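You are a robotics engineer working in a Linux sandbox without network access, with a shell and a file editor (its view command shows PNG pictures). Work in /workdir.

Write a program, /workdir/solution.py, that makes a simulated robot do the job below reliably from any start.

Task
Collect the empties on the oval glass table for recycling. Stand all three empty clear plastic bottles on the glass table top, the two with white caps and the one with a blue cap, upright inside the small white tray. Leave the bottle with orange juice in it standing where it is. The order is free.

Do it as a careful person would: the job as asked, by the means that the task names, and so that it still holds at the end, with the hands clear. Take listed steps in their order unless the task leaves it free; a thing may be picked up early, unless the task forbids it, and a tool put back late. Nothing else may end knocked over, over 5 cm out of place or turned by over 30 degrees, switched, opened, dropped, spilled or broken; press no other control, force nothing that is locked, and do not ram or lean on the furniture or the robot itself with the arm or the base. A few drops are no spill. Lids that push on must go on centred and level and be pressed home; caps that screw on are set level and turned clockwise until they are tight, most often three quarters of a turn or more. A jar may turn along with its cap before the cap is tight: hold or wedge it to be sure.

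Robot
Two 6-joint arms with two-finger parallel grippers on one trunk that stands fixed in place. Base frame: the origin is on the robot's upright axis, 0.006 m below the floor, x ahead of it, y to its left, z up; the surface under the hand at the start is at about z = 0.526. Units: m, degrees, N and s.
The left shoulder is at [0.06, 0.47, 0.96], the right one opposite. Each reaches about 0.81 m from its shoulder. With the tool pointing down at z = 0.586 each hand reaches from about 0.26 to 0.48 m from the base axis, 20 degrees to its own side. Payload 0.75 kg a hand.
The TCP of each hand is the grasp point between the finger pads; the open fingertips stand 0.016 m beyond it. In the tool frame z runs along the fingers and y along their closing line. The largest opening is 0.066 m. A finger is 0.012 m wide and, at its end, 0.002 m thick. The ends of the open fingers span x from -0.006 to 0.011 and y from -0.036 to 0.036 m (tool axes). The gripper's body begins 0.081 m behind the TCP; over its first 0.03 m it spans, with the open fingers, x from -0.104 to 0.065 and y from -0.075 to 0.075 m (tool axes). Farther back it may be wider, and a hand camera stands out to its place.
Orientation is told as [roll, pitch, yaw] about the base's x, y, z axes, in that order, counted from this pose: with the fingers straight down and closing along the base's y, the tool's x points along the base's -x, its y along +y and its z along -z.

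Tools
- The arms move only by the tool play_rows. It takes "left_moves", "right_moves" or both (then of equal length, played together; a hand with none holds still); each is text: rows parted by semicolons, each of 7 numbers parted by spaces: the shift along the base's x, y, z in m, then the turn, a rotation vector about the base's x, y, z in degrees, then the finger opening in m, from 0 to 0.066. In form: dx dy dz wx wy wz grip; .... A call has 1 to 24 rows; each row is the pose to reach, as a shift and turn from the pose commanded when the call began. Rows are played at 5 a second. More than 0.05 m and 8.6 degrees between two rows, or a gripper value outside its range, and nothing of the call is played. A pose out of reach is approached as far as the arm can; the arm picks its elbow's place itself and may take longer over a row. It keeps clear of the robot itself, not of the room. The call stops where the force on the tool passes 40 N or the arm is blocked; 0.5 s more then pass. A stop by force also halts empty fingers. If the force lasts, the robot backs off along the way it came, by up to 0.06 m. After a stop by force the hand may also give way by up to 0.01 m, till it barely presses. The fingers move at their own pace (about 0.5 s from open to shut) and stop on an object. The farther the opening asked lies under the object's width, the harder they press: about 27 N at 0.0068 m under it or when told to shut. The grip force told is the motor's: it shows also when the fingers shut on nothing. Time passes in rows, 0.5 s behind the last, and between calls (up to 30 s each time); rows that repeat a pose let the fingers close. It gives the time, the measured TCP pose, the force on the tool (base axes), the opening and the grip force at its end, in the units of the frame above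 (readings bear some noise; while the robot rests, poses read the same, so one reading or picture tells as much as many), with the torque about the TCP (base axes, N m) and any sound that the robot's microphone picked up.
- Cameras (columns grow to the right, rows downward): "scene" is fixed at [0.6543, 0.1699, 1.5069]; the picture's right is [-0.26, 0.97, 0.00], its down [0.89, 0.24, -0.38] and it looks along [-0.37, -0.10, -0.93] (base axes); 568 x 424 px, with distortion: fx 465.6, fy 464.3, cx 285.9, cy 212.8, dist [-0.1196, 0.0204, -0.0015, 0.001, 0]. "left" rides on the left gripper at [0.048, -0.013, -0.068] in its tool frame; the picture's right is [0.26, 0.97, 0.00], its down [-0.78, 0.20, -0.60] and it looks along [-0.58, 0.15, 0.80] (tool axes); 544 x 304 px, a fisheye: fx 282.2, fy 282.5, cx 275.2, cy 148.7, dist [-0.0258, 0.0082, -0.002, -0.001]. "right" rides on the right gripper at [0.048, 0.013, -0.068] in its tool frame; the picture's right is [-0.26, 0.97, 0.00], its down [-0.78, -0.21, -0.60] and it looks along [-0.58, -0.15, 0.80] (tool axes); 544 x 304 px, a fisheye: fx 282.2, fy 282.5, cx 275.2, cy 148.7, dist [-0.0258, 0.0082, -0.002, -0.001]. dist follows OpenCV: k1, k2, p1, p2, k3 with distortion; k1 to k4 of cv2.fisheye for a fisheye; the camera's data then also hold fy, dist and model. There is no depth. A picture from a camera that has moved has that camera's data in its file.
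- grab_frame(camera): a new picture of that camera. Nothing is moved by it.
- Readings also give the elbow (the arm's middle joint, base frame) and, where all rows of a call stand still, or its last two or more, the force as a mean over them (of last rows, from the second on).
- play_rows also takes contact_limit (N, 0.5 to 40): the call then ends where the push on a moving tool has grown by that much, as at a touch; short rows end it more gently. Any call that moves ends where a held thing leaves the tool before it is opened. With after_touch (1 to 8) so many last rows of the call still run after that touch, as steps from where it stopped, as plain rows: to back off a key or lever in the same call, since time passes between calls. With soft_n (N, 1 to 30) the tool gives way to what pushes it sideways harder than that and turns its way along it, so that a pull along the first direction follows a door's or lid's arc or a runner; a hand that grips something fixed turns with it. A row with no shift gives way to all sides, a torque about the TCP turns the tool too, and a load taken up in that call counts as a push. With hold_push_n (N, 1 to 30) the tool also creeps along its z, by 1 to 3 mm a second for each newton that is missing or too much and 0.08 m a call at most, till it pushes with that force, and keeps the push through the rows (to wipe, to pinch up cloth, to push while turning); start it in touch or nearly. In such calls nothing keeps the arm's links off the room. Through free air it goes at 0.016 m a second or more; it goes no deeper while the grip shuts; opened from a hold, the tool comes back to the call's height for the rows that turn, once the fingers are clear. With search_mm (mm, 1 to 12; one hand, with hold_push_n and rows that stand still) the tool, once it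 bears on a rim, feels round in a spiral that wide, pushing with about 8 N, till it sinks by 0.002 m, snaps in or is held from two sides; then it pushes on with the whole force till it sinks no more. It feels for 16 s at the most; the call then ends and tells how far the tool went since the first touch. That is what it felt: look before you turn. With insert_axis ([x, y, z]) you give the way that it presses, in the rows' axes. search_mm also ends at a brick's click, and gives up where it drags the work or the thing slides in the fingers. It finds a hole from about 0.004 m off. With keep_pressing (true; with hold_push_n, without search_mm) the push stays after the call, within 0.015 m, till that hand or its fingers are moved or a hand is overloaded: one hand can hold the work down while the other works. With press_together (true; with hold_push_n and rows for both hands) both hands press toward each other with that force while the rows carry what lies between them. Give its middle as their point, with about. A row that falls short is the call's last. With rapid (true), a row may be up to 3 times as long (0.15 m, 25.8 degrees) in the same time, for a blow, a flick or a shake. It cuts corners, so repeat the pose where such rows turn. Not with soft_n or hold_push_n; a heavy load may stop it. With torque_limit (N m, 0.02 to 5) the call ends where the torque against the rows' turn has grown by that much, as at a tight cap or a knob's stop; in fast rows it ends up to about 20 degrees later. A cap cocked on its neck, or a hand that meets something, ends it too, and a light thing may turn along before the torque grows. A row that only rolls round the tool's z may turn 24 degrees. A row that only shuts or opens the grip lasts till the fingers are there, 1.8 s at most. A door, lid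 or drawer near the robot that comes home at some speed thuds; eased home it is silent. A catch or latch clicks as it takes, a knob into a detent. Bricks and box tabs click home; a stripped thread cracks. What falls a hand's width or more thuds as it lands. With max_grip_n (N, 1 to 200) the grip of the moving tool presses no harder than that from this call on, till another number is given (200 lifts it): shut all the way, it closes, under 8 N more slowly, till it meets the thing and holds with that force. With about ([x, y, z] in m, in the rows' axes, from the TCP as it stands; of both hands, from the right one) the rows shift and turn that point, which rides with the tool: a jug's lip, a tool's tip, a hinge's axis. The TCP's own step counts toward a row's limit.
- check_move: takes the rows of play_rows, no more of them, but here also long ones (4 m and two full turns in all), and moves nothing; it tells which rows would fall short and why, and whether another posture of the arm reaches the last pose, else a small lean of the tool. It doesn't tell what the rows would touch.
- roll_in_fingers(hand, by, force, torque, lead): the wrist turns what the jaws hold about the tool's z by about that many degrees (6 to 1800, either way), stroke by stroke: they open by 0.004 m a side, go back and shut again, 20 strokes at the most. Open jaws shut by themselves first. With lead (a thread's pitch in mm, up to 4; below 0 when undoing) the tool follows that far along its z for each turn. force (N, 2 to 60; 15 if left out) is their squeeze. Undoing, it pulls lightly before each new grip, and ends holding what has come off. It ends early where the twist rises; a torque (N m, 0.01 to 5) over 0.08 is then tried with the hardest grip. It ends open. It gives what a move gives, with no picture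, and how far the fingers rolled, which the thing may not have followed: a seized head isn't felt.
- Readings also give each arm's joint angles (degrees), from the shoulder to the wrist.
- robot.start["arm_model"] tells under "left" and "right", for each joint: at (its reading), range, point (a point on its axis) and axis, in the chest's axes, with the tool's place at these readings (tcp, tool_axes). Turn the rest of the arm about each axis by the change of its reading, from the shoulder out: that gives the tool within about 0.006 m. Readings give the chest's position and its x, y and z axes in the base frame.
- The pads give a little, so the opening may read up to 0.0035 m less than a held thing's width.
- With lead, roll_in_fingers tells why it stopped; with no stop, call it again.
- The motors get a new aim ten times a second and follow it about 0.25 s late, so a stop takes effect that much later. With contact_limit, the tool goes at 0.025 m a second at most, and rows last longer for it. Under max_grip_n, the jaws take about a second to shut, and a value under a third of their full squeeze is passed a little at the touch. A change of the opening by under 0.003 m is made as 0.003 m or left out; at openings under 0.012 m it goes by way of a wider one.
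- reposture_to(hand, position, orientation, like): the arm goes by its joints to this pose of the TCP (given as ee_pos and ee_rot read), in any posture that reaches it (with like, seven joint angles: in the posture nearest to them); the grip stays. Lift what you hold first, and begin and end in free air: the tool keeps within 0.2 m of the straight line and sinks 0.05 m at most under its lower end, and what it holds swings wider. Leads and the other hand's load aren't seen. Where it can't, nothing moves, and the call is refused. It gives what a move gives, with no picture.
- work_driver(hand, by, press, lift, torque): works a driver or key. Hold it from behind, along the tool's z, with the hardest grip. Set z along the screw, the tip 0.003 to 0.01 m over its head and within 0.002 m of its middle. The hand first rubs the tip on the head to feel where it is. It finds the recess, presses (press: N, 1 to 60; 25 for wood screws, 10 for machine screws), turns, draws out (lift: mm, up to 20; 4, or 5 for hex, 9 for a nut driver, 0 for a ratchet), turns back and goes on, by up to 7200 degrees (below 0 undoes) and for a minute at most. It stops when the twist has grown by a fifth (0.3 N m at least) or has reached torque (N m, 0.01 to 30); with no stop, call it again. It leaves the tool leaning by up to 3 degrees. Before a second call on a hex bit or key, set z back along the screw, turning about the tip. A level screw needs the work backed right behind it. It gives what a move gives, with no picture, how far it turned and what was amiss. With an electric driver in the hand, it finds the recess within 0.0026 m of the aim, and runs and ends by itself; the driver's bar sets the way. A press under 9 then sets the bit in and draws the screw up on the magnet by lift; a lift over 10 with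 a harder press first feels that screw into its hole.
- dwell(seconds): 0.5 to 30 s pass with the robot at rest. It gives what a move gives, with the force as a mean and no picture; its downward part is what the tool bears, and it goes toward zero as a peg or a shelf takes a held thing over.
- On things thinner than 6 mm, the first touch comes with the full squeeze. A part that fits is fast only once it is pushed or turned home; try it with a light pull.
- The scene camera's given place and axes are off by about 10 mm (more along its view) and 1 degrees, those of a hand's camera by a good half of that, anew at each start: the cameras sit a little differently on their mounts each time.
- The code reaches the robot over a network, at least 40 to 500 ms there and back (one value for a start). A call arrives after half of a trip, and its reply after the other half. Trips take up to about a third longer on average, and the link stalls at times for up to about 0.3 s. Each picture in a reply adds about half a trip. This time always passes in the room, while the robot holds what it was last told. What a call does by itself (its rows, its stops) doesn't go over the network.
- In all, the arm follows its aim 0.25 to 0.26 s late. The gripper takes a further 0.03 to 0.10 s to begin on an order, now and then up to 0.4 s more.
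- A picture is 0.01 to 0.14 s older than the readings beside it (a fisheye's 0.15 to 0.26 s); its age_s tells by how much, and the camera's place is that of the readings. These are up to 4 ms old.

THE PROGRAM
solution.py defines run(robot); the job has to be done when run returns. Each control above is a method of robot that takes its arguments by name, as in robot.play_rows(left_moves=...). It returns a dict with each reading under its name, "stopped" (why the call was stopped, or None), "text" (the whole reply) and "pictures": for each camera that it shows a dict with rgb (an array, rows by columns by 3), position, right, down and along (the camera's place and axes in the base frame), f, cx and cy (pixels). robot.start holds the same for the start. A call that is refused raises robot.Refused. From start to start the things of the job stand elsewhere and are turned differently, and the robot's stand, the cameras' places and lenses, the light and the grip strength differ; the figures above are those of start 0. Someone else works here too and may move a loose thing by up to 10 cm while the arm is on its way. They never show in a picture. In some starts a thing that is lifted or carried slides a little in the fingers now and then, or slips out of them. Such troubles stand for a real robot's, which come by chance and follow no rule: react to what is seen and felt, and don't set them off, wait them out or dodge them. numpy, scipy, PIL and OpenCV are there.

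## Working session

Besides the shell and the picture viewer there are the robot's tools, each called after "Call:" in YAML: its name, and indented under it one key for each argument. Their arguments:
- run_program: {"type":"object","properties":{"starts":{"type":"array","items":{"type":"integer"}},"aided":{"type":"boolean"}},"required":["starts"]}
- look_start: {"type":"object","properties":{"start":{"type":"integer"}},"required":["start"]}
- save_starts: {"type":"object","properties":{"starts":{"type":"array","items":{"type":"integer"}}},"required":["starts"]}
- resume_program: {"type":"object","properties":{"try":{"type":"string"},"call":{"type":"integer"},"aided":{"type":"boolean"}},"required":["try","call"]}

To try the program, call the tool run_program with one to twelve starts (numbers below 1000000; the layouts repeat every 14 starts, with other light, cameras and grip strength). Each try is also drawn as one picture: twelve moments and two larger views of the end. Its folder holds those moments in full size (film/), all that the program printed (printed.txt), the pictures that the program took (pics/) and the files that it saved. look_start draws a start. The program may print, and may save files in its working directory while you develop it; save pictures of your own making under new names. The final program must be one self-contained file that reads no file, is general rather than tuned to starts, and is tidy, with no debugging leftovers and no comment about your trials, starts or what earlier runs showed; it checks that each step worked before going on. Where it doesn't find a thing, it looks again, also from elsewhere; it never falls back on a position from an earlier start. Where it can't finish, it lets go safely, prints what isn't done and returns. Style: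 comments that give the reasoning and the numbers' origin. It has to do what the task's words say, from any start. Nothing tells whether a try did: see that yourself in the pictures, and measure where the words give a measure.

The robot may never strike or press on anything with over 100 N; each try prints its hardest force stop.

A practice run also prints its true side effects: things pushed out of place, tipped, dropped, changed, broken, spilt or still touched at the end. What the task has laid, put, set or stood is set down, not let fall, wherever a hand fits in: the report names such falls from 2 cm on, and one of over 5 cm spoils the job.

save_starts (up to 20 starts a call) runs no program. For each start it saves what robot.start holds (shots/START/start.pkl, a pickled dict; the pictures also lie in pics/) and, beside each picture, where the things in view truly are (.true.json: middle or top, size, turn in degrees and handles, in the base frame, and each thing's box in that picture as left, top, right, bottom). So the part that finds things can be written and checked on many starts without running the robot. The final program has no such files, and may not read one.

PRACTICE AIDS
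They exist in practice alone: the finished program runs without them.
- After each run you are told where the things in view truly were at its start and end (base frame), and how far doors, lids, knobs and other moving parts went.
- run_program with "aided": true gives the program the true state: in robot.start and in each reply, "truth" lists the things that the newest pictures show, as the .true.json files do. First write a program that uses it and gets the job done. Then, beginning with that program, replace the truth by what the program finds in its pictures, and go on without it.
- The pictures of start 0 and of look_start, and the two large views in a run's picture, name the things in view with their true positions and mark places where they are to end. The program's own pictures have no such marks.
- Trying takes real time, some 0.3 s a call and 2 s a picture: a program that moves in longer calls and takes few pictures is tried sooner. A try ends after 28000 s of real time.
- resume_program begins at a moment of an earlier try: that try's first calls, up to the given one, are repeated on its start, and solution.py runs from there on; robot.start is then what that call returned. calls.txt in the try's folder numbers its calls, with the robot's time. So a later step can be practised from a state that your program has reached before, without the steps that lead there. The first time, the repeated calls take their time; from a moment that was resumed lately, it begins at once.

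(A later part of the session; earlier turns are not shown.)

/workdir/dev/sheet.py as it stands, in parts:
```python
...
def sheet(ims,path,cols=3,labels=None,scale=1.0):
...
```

View /workdir/my/a.png

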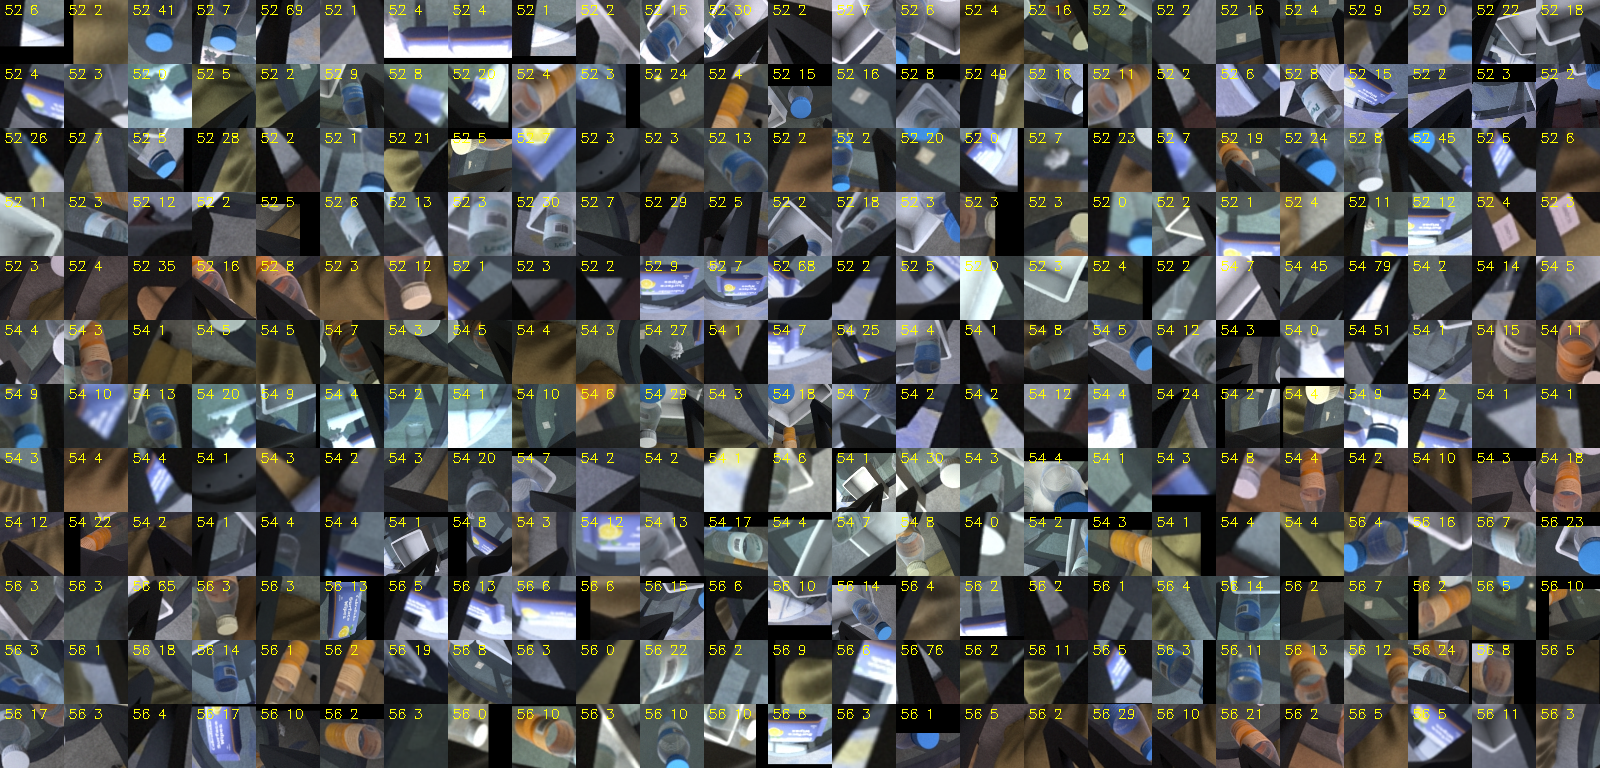

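```bash
cd /workdir && cat dev/p1.py && cat dev/p2.py
```

```text
"""Stand the three empty bottles upright in the white tray; leave the juice.

The clear bottles are found by their caps and the tray by its rim. Every
picture feeds one Kalman filter, which holds the places of the things together
with the errors of the cameras' mounts and of the arms' joint readings. Each
empty is taken by its cap, which is stiff, carried upright, lowered until the
tray bears it, and checked again after the fingers have opened.

Units are metres and radians; positions are in the base frame.
"""
import itertools

import cv2
import numpy as np
from scipy.ndimage import gaussian_filter1d, maximum_filter
from scipy.spatial.transform import Rotation
from scipy.stats import chi2

DEG = np.pi / 180
UP = np.array([0.0, 0.0, 1.0])
HANDS = ("left", "right")

# Measured sizes of the things.
BOTTLE_RADIUS = 0.031
BOTTLE_HEIGHT = 0.216   # foot to the top of the cap
CAP_RADIUS = 0.016      # of the cap's flat top
TRAY_HALF = 0.1025      # mean of the half sides, 0.105 and 0.100
TRAY_HEIGHT = 0.080
TRAY_WALL = 0.007
TRAY_FLOOR = 0.005
TABLE_Z = 0.522         # first guess only, the robot's stand varies by 1 cm

# The robot, from its data sheet.
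OPEN = 0.066
FINGERS_DOWN = np.diag([-1.0, 1.0, -1.0])
REAL_JOINTS = [0, 1, 3, 4, 5, 6]    # the third of the seven is a dummy
# All that the arms can reach at table height lies in this rectangle.
AREA_LOW, AREA_HIGH = np.array([0.08, -0.95]), np.array([0.90, 0.95])


def unit(v):
    return v / np.maximum(np.linalg.norm(v, axis=-1, keepdims=True), 1e-12)


def turn(vector):
    return Rotation.from_rotvec(vector).as_matrix()


def turn_between(first, second):
    """Rotation vector that takes the axes `first` to the axes `second`."""
    return Rotation.from_matrix(second @ first.T).as_rotvec()


def heading(angle):
    return np.array([np.cos(angle), np.sin(angle), 0.0])


def apart(a, b):
    """Distance as seen from above."""
    return np.linalg.norm(np.asarray(a)[..., :2] - np.asarray(b)[..., :2], axis=-1)


def at_height(point, z):
    return np.array([point[0], point[1], z])


def tool_axes(yaw, lean):
    """Tool with a level closing line and fingers that lean towards `yaw`."""
    return Rotation.from_euler("ZY", [yaw, -lean]).as_matrix() @ FINGERS_DOWN


class Arm:
    """Kinematics of one arm, from the model that the robot gives."""

    def __init__(self, start, hand):
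        model, chest = start["arm_model"][hand], np.array(start["chest position"])
        self.home = np.radians(model["at"])[REAL_JOINTS]
        self.limits = np.radians(model["range"])[REAL_JOINTS]
        self.points = np.array(model["point"])[REAL_JOINTS] + chest
        self.axes = unit(np.array(model["axis"])[REAL_JOINTS])
        self.tcp = np.array(model["tcp"]) + chest
        self.tool = Rotation.from_matrix(np.transpose(model["tool_axes"])).as_matrix()
        self.shoulder = self.points[1]

    def forward(self, joints):
        """The TCP's position, the tool's axes and the Jacobian."""
        rotation, shift, points, axes = np.eye(3), np.zeros(3), [], []
        steps = turn(self.axes * (joints - self.home)[:, None])
        for point, axis, step in zip(self.points, self.axes, steps):
            points.append(rotation @ point + shift)
            axes.append(rotation @ axis)
            shift = shift + rotation @ (point - step @ point)
            rotation = rotation @ step
        tcp = rotation @ self.tcp + shift
        jacobian = np.hstack([np.cross(axes, tcp - np.array(points)), axes]).T
        return tcp, rotation @ self.tool, jacobian

    def inverse(self, position, axes, joints):
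        """Joint angles near `joints` for a pose, or None if there are none."""
        for _ in range(30):
            now, now_axes, jacobian = self.forward(joints)
            error = np.r_[position - now, turn_between(now_axes, axes)]
            if np.abs(error).max() < 2e-5:
                return joints
            step = np.linalg.solve(jacobian.T @ jacobian + 1e-6 * np.eye(6), jacobian.T @ error)
            joints = joints + step * min(1.0, 0.4 / np.abs(step).max())
        return joints if np.abs(error).max() < 2e-3 else None


class View:
    """A picture that can be sampled at points in space."""

    def __init__(self, camera, picture):
        self.camera = camera
        self.focal = np.array([picture["f"], picture["fy"]])
        self.centre = np.array([picture["cx"], picture["cy"]])
        self.dist = np.asarray(picture["dist"], float)
        self.fisheye = picture["model"] == "fisheye"
        self.position = np.array(picture["position"], float)
        told = np.column_stack([picture["right"], picture["down"], picture["along"]])
        self.axes = Rotation.from_matrix(told).as_matrix()
        # Differences of logarithms don't depend on exposure or colour cast;
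        # the offset keeps the grain of dark parts from looking like edges.
        rgb = cv2.GaussianBlur(np.asarray(picture["rgb"], np.float32), (0, 0), 0.6)
        self.log = np.log(rgb + 15)
        self.light = self.log.mean(axis=2)

    def pixels(self, points):
        x, y, z = np.moveaxis((points - self.position) @ self.axes, -1, 0)
        k = self.dist
        if self.fisheye:
            r = np.hypot(x, y) + 1e-12
            angle = np.minimum(np.arctan2(r, z), 1.5)
            gain = angle * np.polyval([*k[::-1], 1], angle ** 2) / r
            u, v = x * gain, y * gain
        else:
            x, y = x / np.maximum(z, 0.01), y / np.maximum(z, 0.01)
            r2 = x * x + y * y
            gain = np.polyval([k[4], k[1], k[0], 1], r2)
            u = x * gain + 2 * k[2] * x * y + k[3] * (r2 + 2 * x * x)
            v = y * gain + 2 * k[3] * x * y + k[2] * (r2 + 2 * y * y)
        return np.clip(np.stack([u, v], -1) * self.focal + self.centre, -1e3, 1e4)

    def shows(self, points, margin=1):
        uv = self.pixels(points)
        size = np.array(self.light.shape[::-1])
        return ((uv >= margin) & (uv <= size - 1 - margin)).all(axis=-1)

    def sample(self, image, points):
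        uv = self.pixels(points).astype(np.float32)
        values = cv2.remap(image, uv.reshape(-1, uv.shape[-2], 2), None,
                           cv2.INTER_LINEAR, borderMode=cv2.BORDER_REPLICATE)
        return values.reshape(uv.shape[:-1] + image.shape[2:])

    def local(self, points):
        """Points in the camera's own axes, which no error of its pose affects."""
        return (points - self.position) @ self.axes

    def level_grid(self, z, step):
        """A grid over the part of the working area that is in view at height z."""
        def grid(low, high, step):
            x, y = np.meshgrid(np.arange(low[0], high[0], step), np.arange(low[1], high[1], step))
            return np.dstack([x, y, np.full_like(x, z)])

        def usable(points):
            # Flatter than 65 degrees from above, a level shape is too squashed.
            return self.shows(points) & (apart(points, self.position) < 2.15 * (self.position[2] - z))

        coarse = grid(AREA_LOW, AREA_HIGH, 0.01)
        inside = coarse[usable(coarse)]
        if len(inside) < 10:
            return None, None
        points = grid(inside.min(axis=0) - 0.03, inside.max(axis=0) + 0.03, step)
        return points, usable(points)


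class Cap:
    """A cap's top as one picture shows it."""

    def __init__(self, view, centre, support, kind):
        self.local = view.local(centre)
        self.support = support      # share of the outline that was found
        self.kind = kind            # "blue", "white" or "juice"


def disc_candidates(view, z):
    """Places where a bright or blue disc of about a cap's size shows at height z."""
    step = 0.0016
    points, usable = view.level_grid(z, step)
    if points is None:
        return []
    top = cv2.GaussianBlur(view.sample(view.log, points), (0, 0), 0.8)
    # The camera's height over the caps may be off by a fifth, and so the size.
    scales = np.array([0.8, 0.9, 1.0, 1.1, 1.22])
    dx, dy = np.meshgrid(*[np.arange(-15.0, 16.0)] * 2)
    radius = np.maximum(np.hypot(dx, dy), 1)
    found = []
    for channel in (top.mean(axis=2), top[..., 2] - top[..., 0]):
        gy, gx = np.gradient(channel)
        weight = (usable / (np.hypot(gx, gy) + 0.02)).astype(np.float32)
        scores = []
        for scale in scales:
            ring = np.exp(-0.5 * ((radius - scale * CAP_RADIUS / step) / 0.7) ** 2)
            ring /= -ring.sum() * radius
            scores.append(cv2.filter2D(gx * weight, -1, ring * dx) + cv2.filter2D(gy * weight, -1, ring * dy))
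        best, which = np.max(scores, axis=0), np.argmax(scores, axis=0)
        for i, j in np.argwhere((best == maximum_filter(best, 11)) & (best > 0.33)):
            found.append((best[i, j], view.position + (points[i, j] - view.position) / scales[which[i, j]]))
    return [centre for _, centre in sorted(found, key=lambda f: -f[0])[:16]]


def fit_disc(view, centre, normal):
    """Fit the outline of a cap's top. Its apparent width gives its distance.

    Returns the centre and the share of the outline found, or None.
    """
    angles = np.arange(48) * np.pi / 24
    radii = np.linspace(0.0, 1.6, 65)
    terms = np.column_stack([np.ones(48), np.cos(angles), np.sin(angles),
                             np.cos(2 * angles), np.sin(2 * angles)])
    oval = np.zeros(2)
    for window in (0.25, 0.15, 0.12):
        sight = centre - view.position
        pixel = np.linalg.norm(sight) / view.focal[0] / CAP_RADIUS
        across = unit(np.cross(normal, sight + 1e-6))
        along = np.cross(normal, across)
        spokes = np.outer(terms[:, 1], across) + np.outer(terms[:, 2], along)
        points = centre + CAP_RADIUS * radii[:, None] * spokes[:, None]
        colours = view.sample(view.log, points)
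        slope = np.linalg.norm(gaussian_filter1d(colours, 1.2, axis=1, order=1), axis=2)
        # The top ends at the first edge; later ones belong to the cap's side.
        strayed = np.linalg.norm(colours - colours[:, 16:25].mean(axis=1, keepdims=True), axis=2)
        before = np.maximum(np.arange(65) - int(3 + 2 * pixel / radii[1]), 0)
        first = 1 / (1 + (np.maximum.accumulate(strayed, axis=1)[:, before] / 0.2) ** 2)
        expected = 1 + terms[:, 3:] @ oval
        near = np.exp(-0.5 * ((radii - expected[:, None]) / window) ** 2)
        peak = slope == maximum_filter(slope, (1, 3))
        pick = (slope * peak * first * near).argmax(axis=1)
        edge = radii[pick]
        strength = slope[np.arange(48), pick] * max(1.0, pixel / radii[1])
        usable = view.shows(points[np.arange(48), pick], 2) & (strength > 0.025)
        if usable.sum() < 24:
            return None
        tolerance = 0.04 + 0.35 * pixel
        miss = edge - expected
        for scale in (4, 2, 1, 1):
            weight = usable / (1 + (miss / (scale * tolerance)) ** 2) ** 2
            normal_matrix = terms.T @ (terms * weight[:, None]) + np.diag([1e-3, 1e-3, 1e-3, 1, 1])
            shape = np.linalg.solve(normal_matrix, terms.T @ (weight * (edge - 1)))
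            miss = edge - 1 - terms @ shape
        oval = shape[3:]
        # The width across the line of sight doesn't depend on the cap's tilt.
        width = 1 + shape[0] + shape[3]
        if not 0.6 < width < 1.5:
            return None
        centre = view.position + (sight + CAP_RADIUS * (shape[1] * across + shape[2] * along)) / width
    inside = colours[:, 4:int((1 - 0.15 - 2 * pixel) / radii[1]) + 5].mean(axis=2)
    return centre, np.mean(usable & (np.abs(miss) < tolerance)), dict(
        oval=np.hypot(*oval), std=colours[:, 4:25].mean(axis=2).std(), pixel=pixel,
        colour=np.median(colours[:, 4:25], axis=(0, 1)),
        out=np.median(colours[:, 24, :] - colours[:, 54, :], axis=0), white=np.percentile(view.light, 98))


def orange_share(view, top):
    """How much of the bottle under a cap looks orange, where the cap doesn't hide it."""
    around = np.array([heading(a) for a in np.arange(16) * np.pi / 8])
    # Juice and label reach from near the foot to about two thirds of the height.
    depths = np.linspace(0.08, 0.19, 10)
    points = top - depths[:, None, None] * UP + 0.85 * BOTTLE_RADIUS * around
    sight = points - view.position
    on_top = view.position + sight * ((top[2] - 0.004 - view.position[2]) / sight[..., 2:])
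    seen = view.shows(points) & (apart(on_top, top) > CAP_RADIUS + 0.004)
    if seen.sum() < 20:
        return None
    colours = view.sample(view.log, points)[seen]
    return np.mean(colours[:, 0] - colours[:, 2] > 0.4), np.percentile(colours[:, 0] - colours[:, 2], 60)


def find_rim(view, z):
    """Sight lines to the outer edge of the tray's rim.

    Returns a list of (outward direction, rays in the camera's axes), one entry
    for each side that shows well, and a rough centre.
    """
    step = 0.003
    points, usable = view.level_grid(z, step)
    if points is None:
        return [], None
    white = np.percentile(view.sample(view.light, points)[usable], 99)
    middle = points.mean(axis=(0, 1))
    half = int(np.hypot(*usable.shape) / 2) + 30
    top = np.dstack([view.sample(view.light, points), usable.astype(np.float32)])
    side, length = int(round(TRAY_HALF / step)), int(1.7 * TRAY_HALF / step) | 1
    best = (0.0, None, None)
    # The tray is nearly square, so a quarter turn covers all its headings.
    for yaw in np.arange(0, 90, 5) * DEG:
        spin = turn(UP * yaw)[:2, :2]
        origin = (np.array(usable.shape[::-1]) - 1) / 2 - spin @ [half, half]
        turned = cv2.warpAffine(top, np.column_stack([spin, origin]), (2 * half + 1,) * 2,
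                                flags=cv2.INTER_LINEAR | cv2.WARP_INVERSE_MAP)
        light, seen = turned[..., 0], cv2.erode(turned[..., 1], np.ones((5, 5))) > 0.99
        total = 0
        for axis, sign in itertools.product((0, 1), (-1, 1)):
            band = seen * rim_likeness(light, np.roll(light, -2 * sign, axis), np.roll(light, 2 * sign, axis), white)
            # 6 mm of play either way allow for the camera's unknown tilt.
            band = cv2.dilate(band, np.ones((5, 1) if axis == 0 else (1, 5)))
            band = cv2.blur(band, (length, 3) if axis == 0 else (3, length))
            total = total + np.roll(band, -(side - 1) * sign, axis)
        i, j = np.unravel_index(total.argmax(), total.shape)
        if total[i, j] > best[0]:
            best = (total[i, j], middle + np.r_[spin @ [j - half, i - half], 0] * step, yaw)
    score, centre, yaw = best
    if score < 0.5:
        return [], None
    sides = [rim_side(view, centre, yaw + k * np.pi / 2, white) for k in range(4)]
    return [s for s in sides if s], (centre, score)


def rim_likeness(on, outside, inside, white):
    """0 to 1: the rim is white, brighter than what lies outside it and
    mostly a little brighter than the inner wall."""
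    return (np.clip((on - white + 0.75) / 0.35, 0, 1) * np.clip((on - outside - 0.03) / 0.2, 0, 1)
            * (0.4 + 0.6 * np.clip((on - inside) / 0.08, -0.3, 1)))


def rim_side(view, centre, angle, white):
    """The straight stretch of rim that faces `angle` from `centre`, or None."""
    out, along = heading(angle), heading(angle + np.pi / 2)
    stations = np.linspace(-0.085, 0.085, 35)
    offsets = np.arange(-0.030, 0.0251, 0.0005)
    points = centre + stations[:, None, None] * along + (TRAY_HALF + offsets[:, None]) * out
    light = view.sample(view.light, points)
    fall = -gaussian_filter1d(np.exp(light), 1.2, axis=1, order=1)
    # Samples are 0.5 mm apart: the rim's middle lies 7 inside its outer edge.
    on, outside, inside = (np.roll(light, shift, axis=1) for shift in (7, -6, 20))
    likeness = rim_likeness(on, outside, inside, white) * (fall == maximum_filter(fall, (1, 15)))
    likeness *= view.shows(points, 4) & (np.abs(offsets) < 0.02)
    rows, columns = np.nonzero(likeness > 0.15)
    s, d, weight = stations[rows], offsets[columns], likeness[rows, columns]
    slopes, shifts = np.meshgrid(np.linspace(-0.14, 0.14, 29), np.arange(-0.018, 0.018, 0.0007))
    miss = np.abs(d - slopes.reshape(-1, 1) * s - shifts.reshape(-1, 1))
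    close = miss[(np.maximum(1 - miss / 0.002, 0) @ weight).argmax()] < 0.0013
    if close.sum() < 8:
        return None
    # Where the outer wall is in view, a plain edge may be the wall's foot:
    # only a narrow bright band is sure to be the rim.
    eye = view.position - centre
    if (eye @ out - TRAY_HALF) * TRAY_HEIGHT / (eye[2] + TRAY_HEIGHT) > 0.002 and weight[close].mean() < 0.7:
        return None
    slope, shift = np.polyfit(s[close], d[close], 1)
    ends = s[close].mean() + s[close].std() * np.array([-1.0, 1.0])
    edge = centre + np.outer(ends, along) + np.outer(TRAY_HALF + shift + slope * ends, out)
    return angle - slope, unit(view.local(edge)), weight[close].sum()


class Fingertips:
    """Where the open fingertips lie in a hand camera's picture.

    They stand still in it, so the evidence of several pictures adds up even if
    a dark finger is lost against the dark table in some of them.
    """

    # Measured on the finger, in tool axes: the corners of its end, and how its
    # two visible edges run back from them.
    FAR_CORNER, FAR_EDGE = np.array([-0.0014, 0.033, 0.016]), np.array([-0.34, 0.09, -1.0])
    NEAR_CORNER, NEAR_EDGE = np.array([0.0084, 0.035, 0.016]), np.array([0.21, 0.42, -1.0])

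    def __init__(self, position, axes):
        self.position, self.axes = position, axes   # the mount as told
        self.scores = {-1: 0.0, 1: 0.0}
        self.pictures = 0

    def tip(self, side):
        return self.FAR_CORNER * [1, side, 1]

    def shifts(self, side):
        """Trial shifts across the line of sight, up to five times the mount's usual error."""
        sight = unit(self.tip(side) - self.position)
        first = unit(np.cross(sight, UP))
        steps = np.arange(-0.016, 0.0161, 0.0004)
        return (steps[:, None, None] * first + steps[:, None] * np.cross(sight, first)).reshape(-1, 3)

    def add(self, picture):
        view = View(None, picture)
        view.position, view.axes = self.position, self.axes
        edges = [(self.FAR_CORNER, self.FAR_EDGE, 0.024), (self.NEAR_CORNER, self.NEAR_EDGE, 0.024),
                 (self.FAR_CORNER, np.array([1.0, 0.0, 0.0]), 0.0085)]
        for side in self.scores:
            mirror, shifts = np.array([1, side, 1]), self.shifts(side)[:, None]
            for corner, direction, length in edges:
                points = (corner + np.linspace(0.0015, length, 10)[:, None] * direction) * mirror
                out = unit(np.cross(direction * mirror, points[0] - self.position))
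                out *= 0.0005 * np.sign(out @ (points[0] - np.array([0.0035, 0.034, 0.008]) * mirror))
                contrast = view.sample(view.light, points + shifts + out) - view.sample(view.light, points + shifts - out)
                self.scores[side] += np.tanh(np.maximum(contrast, -0.05) / 0.5).mean(axis=1) / len(edges)
        self.pictures += 1

    def ray(self, side):
        """Sight line to a tip in the camera's axes, and its mean contrast."""
        best = np.argmax(self.scores[side])
        point = self.tip(side) + self.shifts(side)[best]
        return unit((point - self.position) @ self.axes), self.scores[side][best] / self.pictures
```

```bash
cd /workdir && cat dev/exp2.py && cat dev/tcap.py && cat dev/sheet.py && ls runs dev my
```

```text
import pickle, itertools
SH={'left':np.array([0.06,0.47,0.96]),'right':np.array([0.06,-0.47,0.96])}
UP=np.array([0,0,1.])
def tool(yaw,tilt):
    return Rot.from_euler('ZY',[yaw,-tilt],degrees=True).as_matrix()@R0
def az(h,p):
    d=p[:2]-SH[h][:2]; return np.degrees(np.arctan2(d[1],d[0]))
def rad(h,p): return np.linalg.norm(p[:2]-SH[h][:2])
GIVE=np.radians([0.3,0.42,0.13,0,0,0]); FRIC_POS=np.array([0.2,2.1,1.9,0,0,0]); FRIC_NEG=np.array([0.2,3.2,2.2,0,0,0])
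class B:
    def __init__(s,robot):
        s.r=robot; s.last=robot.start; s.log=[('start',None,None,robot.start)]; s.truth=robot.start.get('truth')
        s.K={h:Kin(robot.start['arm_model'][h],np.array(robot.start['chest position'])) for h in SH}
    def note(s,tag,h,aim,rep):
        s.log.append((tag,h,aim,rep))
        if 'left_ee_pos' in rep: s.last=rep
        if rep.get('truth'): s.truth=rep['truth']
    def pose(s,h):
        return np.array(s.last[h+'_ee_pos']),Rot.from_euler('xyz',s.last[h+'_ee_rot'],degrees=True).as_matrix()@R0
    def move(s,h,p,R,grip,tag='',step=0.035,hold=0,**kw):
        p0,Ra=s.pose(h); d=np.array(p)-p0; w=Rot.from_matrix(R@Ra.T).as_rotvec()
        n=int(min(24,max(2,np.ceil(np.linalg.norm(d)/step),np.ceil(np.degrees(np.linalg.norm(w))/5.5))))
        K=s.K[h]; q=K.ik(p0,Ra,np.radians(np.array(s.last[h+'_joint angles'])[[0,1,3,4,5,6]]))
        F=np.array(s.last[h+'_force']); lag=-GIVE*(K.fk(q)[2].T@np.r_[F,np.cross(-0.2*Ra[:,2],F)])
        c0,C0,_=K.fk(q+lag); cmds=[np.zeros(6)]
        for k in range(1,n+1):
            qn=K.ik(p0+d*k/n,Rot.from_rotvec(w*k/n).as_matrix()@Ra,q); dq=qn-q; q=qn
            want=GIVE*np.where(dq>0,FRIC_POS,-FRIC_NEG)
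            lag=lag+np.clip(want-lag,-5*np.abs(dq),5*np.abs(dq))
            c,C,_=K.fk(q+lag); row=np.r_[c-c0,Rot.from_matrix(C@C0.T).as_rotvec(degrees=True)]
            prev=cmds[-1]; m=int(np.ceil(max(np.linalg.norm(row[:3]-prev[:3])/0.049,np.linalg.norm(row[3:]-prev[3:])/8.3,1e-3)))
            cmds+=[prev+(row-prev)*(i+1)/m for i in range(m)]
        rows=[np.r_[c,grip] for c in cmds[1:]+[cmds[-1]]*hold]
        rep=s.play(h,rows[:24],tag,(np.array(p),R),**kw)
        if len(rows)>24+hold and not rep['stopped']: return s.move(h,p,R,grip,tag,step,hold,**kw)
        return rep
    def play(s,h,rows,tag,aim=None,**kw):
        rep=s.r.play_rows(**{h+'_moves':';'.join(' '.join('%.4f'%v for v in r) for r in rows)},**kw)
        s.note(tag,h,aim,rep)
        if rep['stopped']: print(tag,rep['stopped'][:100])
        return rep
    def grab(s,c,tag):
        rep=s.r.grab_frame(camera=c); s.note(tag,c,None,rep); return rep
    def things(s,name):
        return [x for x in s.truth if x['name']==name]
def run(robot):
    b=B(robot)
    try: job(b)
    finally: pickle.dump(b.log,open('log.pkl','wb'))
def polar(h,a,r,z): return np.array([SH[h][0]+r*np.cos(np.radians(a)),SH[h][1]+r*np.sin(np.radians(a)),z])
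def park(b,h):
    p,R=b.pose(h)
    if p[2]<0.93: b.move(h,polar(h,az(h,p),min(0.5,rad(h,p)),0.97),tool(az(h,p),0),0.066,'up')
    a=60 if h=='left' else -60
    b.move(h,polar(h,0,0.33,1.0),tool(0,0),0.066,'park',step=0.045)
    b.move(h,polar(h,a,0.3,1.0),tool(a,0),0.066,'park',step=0.045)
def lookat(b,h,c,height,back,tag):
    a=az(h,c); r=np.clip(rad(h,c)-back,0.24,0.55); p=polar(h,a,r,c[2]+height)
    tilt=np.clip(np.degrees(np.arctan2(rad(h,c)-r,height))-27,-27,20)
    if r-0.2*np.sin(np.radians(tilt))>0.55: p=polar(h,a,0.55+0.2*np.sin(np.radians(tilt)),p[2])
    b.move(h,p,tool(a,tilt),0.066,tag); b.grab(h,tag)
def job(b):
    tray=b.things('white tray')[0]; tc=np.array(tray['centre']); zt=tray['foot_top_z'][0]
    for h in SH: park(b,h)
    b.grab('scene','scene')
    h=min(SH,key=lambda h:rad(h,tc)); b.move(h,polar(h,0,0.33,1.0),tool(0,0),0.066,'unpark',step=0.045)
    lookat(b,h,tc+0.04*UP,0.27,0.1,'tray')
    ij=[(i,j) for i in(-1,1) for j in (-1,1)]
    def slot(k):
        tray=b.things('white tray')[0]; a=np.radians(tray['yaw']); u=np.array([np.cos(a),np.sin(a),0]); v=np.array([-u[1],u[0],0])
        return np.array(tray['centre'])+k[0]*0.047*u+k[1]*0.044*v
    bots=[np.array(t['centre']) for t in b.things('empty water bottle')]
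    def now(c): return min((np.array(t['centre']) for t in b.things('empty water bottle')),key=lambda p:np.linalg.norm(p-c))
    need=lambda c,k:min((max(rad(h,c),rad(h,slot(k)))+0.01*rad(h,c),h) for h in SH)
    ks=min(itertools.permutations(ij,3),key=lambda ks:sum(max(0.55,need(c,k)[0])**4 for c,k in zip(bots,ks)))
    jobs=sorted(zip(bots,ks),key=lambda x:-need(*x)[0]); prev=h
    for c,k in jobs:
        c=now(c); r,h=need(c,k); tilt=np.degrees(np.arcsin(np.clip((r-0.58)/0.2,0,0.7)))
        if h!=prev:
            if prev: park(b,prev)
            b.move(h,polar(h,0,0.33,1.0),tool(0,0),0.066,'unpark',step=0.045)
        prev=h
        for _ in range(3):
            cap=np.array([c[0],c[1],zt+0.207]); R=tool(az(h,c),tilt)
            lookat(b,h,cap,0.13,0.06,'high')
            back=tool(az(h,c),tilt*0.7)[:,2]
            b.move(h,cap-back*0.055,R,0.066,'near',step=0.025); b.grab(h,'near')
            if np.linalg.norm(now(c)-c)<0.004: break
            c=now(c)
        b.move(h,cap,R,0.066,'at',step=0.012,hold=1); b.grab(h,'at')
        if np.linalg.norm(b.pose(h)[0]-cap)>0.002: b.move(h,cap,R,0.066,'at2',step=0.012,hold=1)
        b.play(h,[[0]*7]*2,'shut',max_grip_n=25)
        if b.move(h,cap+0.05*UP,R,0,'lift0',step=0.015)['stopped'] : return lost(b,h)
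        b.grab(h,'held')
        hi=lambda p:polar(h,az(h,p),min(rad(h,p),0.545+0.2*np.sin(np.radians(tilt))),zt+0.207+0.245)
        if b.move(h,hi(cap),R,0,'lift',step=0.025)['stopped']: return lost(b,h)
        sl=slot(k); R=tool(az(h,sl),tilt)
        if b.move(h,hi(sl),R,0,'carry',step=0.025)['stopped']: return lost(b,h)
        sl=slot(k); q=np.array([sl[0],sl[1],zt+0.212])
        if b.move(h,q+0.11*UP,R,0,'over',step=0.025)['stopped']: return lost(b,h)
        b.grab(h,'over'); b.grab('scene','over')
        if b.move(h,q+0.02*UP,R,0,'low',step=0.015)['stopped']: return lost(b,h)
        for i in range(8): b.play(h,[[0,0,-0.002,0,0,0,0],[0,0,-0.004,0,0,0,0]],'touch')
        b.play(h,[[0]*6+[0.036],[0]*6+[0.05],[0]*6+[0.066]],'open')
        b.move(h,q-tool(az(h,sl),tilt*0.7)[:,2]*0.06,R,0.066,'leave',step=0.015); b.grab(h,'leave')
        b.move(h,polar(h,az(h,q),min(rad(h,q),0.55),q[2]+0.14),tool(az(h,q),0),0.066,'up')
    h=min(SH,key=lambda h:rad(h,tc))
    if h!=prev: park(b,prev); b.move(h,polar(h,0,0.33,1.0),tool(0,0),0.066,'unpark',step=0.045)
    lookat(b,h,tc+0.04*UP,0.3,0.1,'full'); park(b,h); b.grab('scene','end')
def lost(b,h):
    b.grab(h,'lost'); b.note('dwell',h,None,b.r.dwell(seconds=2)); p=b.pose(h)[0]
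    park(b,h); b.grab('scene','lost')
    b.move(h,polar(h,0,0.33,1.0),tool(0,0),0.066,'unpark',step=0.045)
    c=min((np.array(t['centre']) for t in b.things('empty water bottle')),key=lambda c:np.linalg.norm((c-p)[:2]))
    lookat(b,h,c,0.88-c[2],0.1,'lostview')
import pickle,sys,glob,time; sys.path.insert(0,'dev')
exec(open('dev/p1.py').read()+open('dev/p2.py').read())
from sheet import *
from multiprocessing import Pool
cv2.setNumThreads(1)
def one(s):
    L=pickle.load(open(f'runs/004_start{s}/log.pkl','rb')); out=[]; truth=L[0][3]['truth']
    for i,(t,h,a,r) in enumerate(L):
        if 'taken' not in r or t in('held','over','at'): continue
        if s==2 and i>55: continue
        v=View(h,r['pictures'][h]); T=[x for x in r['truth'] if x['name'] in('empty water bottle','juice bottle')]
        tops=np.array([x['centre'] for x in T])+[0,0,0.11]; t0=time.time(); res=[]
        for c in disc_candidates(v,TABLE_Z+BOTTLE_HEIGHT):
            f=fit_disc(v,c,UP)
            if f and f[1]>0.5 and all(np.linalg.norm(f[0]-g[0])>0.012 for g in res): res.append(f)
        for c,sup,d in res:
            e=np.linalg.norm(np.cross(tops-c,unit(c-v.position)),axis=1)+0.2*np.linalg.norm(tops-c,axis=1); k=e.argmin(); uv=v.pixels(c); rp=2.6/d['pixel']
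            crop=cv2.warpAffine(r['pictures'][h]['rgb'],np.array([[rp/32,0,uv[0]-rp],[0,rp/32,uv[1]-rp]]),(64,64),flags=cv2.WARP_INVERSE_MAP|1)
            out.append(dict(d,s=s,i=i,tag=t,cam=h,sup=sup,err=e[k],dz=c[2]-tops[k,2],name=T[k]['name'],crop=crop,orange=orange_share(v,c),dt=time.time()-t0))
    return out
if __name__=='__main__':
    O=sum(Pool(2).map(one,range(1,13)),[]); pickle.dump(O,open('my/caps.pkl','wb'))
    print(len(O),np.mean([o['dt'] for o in O]))
    O.sort(key=lambda o:o['sup']); O=[o for o in O if o['sup']<0.93][:300]
    sheet([o['crop'] for o in O],'my/a.png',25,['%d %d'%(o['sup']*100,o['std']*100) for o in O])
import numpy as np, cv2
def sheet(ims,path,cols=3,labels=None,scale=1.0):
    H=max(i.shape[0] for i in ims); W=max(i.shape[1] for i in ims)
    out=[]
    for k,i in enumerate(ims):
        if i.ndim==2: i=np.dstack([i]*3)
        c=np.zeros((H,W,3),np.uint8); c[:i.shape[0],:i.shape[1]]=np.clip(i[:,:,::-1],0,255)
        if scale!=1: c=cv2.resize(c,None,fx=scale,fy=scale,interpolation=cv2.INTER_AREA if scale<1 else cv2.INTER_CUBIC)
        if labels: cv2.putText(c,str(labels[k]),(4,14),0,0.45,(0,255,255),1)
        out.append(c)
    while len(out)%cols: out.append(np.zeros_like(out[0]))
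    cv2.imwrite(path,np.vstack([np.hstack(out[i:i+cols]) for i in range(0,len(out),cols)]))
dev:
an1.py
an2.py
an3.py
cam.py
events.py
exp1.py
exp2.py
fingers.py
kin.py
p1.py
p2.py
sheet.py
tcap.py

my:
a.png
caps.pkl
hands.png
sheet0.png
sheet1.png
sheet2.png

runs:
002_start0
003_start0
003_start1
003_start2
003_start3
004_start1
004_start10
004_start11
004_start12
004_start2
004_start3
004_start4
004_start5
004_start6
004_start7
004_start8
004_start9
005_start13
```

```bash
cd /workdir && cat > /tmp/a.py <<'E'
import pickle,sys; sys.path.insert(0,'dev')
import numpy as np
from sheet import *
O=pickle.load(open('my/caps.pkl','rb'))
for o in O: o['true']=o['err']<(0.045 if o['cam']=='scene' else 0.03)
T=[o for o in O if o['true']]; F=[o for o in O if not o['true']]
print(len(T),len(F))
for nm,S in(('T',T),('F',F)):
    print(nm,np.histogram([o['sup'] for o in S],bins=np.arange(.5,1.06,.05))[0])
F.sort(key=lambda o:-o['sup']); T.sort(key=lambda o:o['sup'])
S=F[:120]+T[:80]
sheet([o['crop'] for o in S],'my/a.png',20,['%d %d'%(o['sup']*100,o['std']*100) for o in S])
E
python3 /tmp/a.py
```

```text
311 990
T [ 10   9  25   3   6   5   6  29  50 168   0]
F [211 168 175 100 133  67  55  50  13  18   0]
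```

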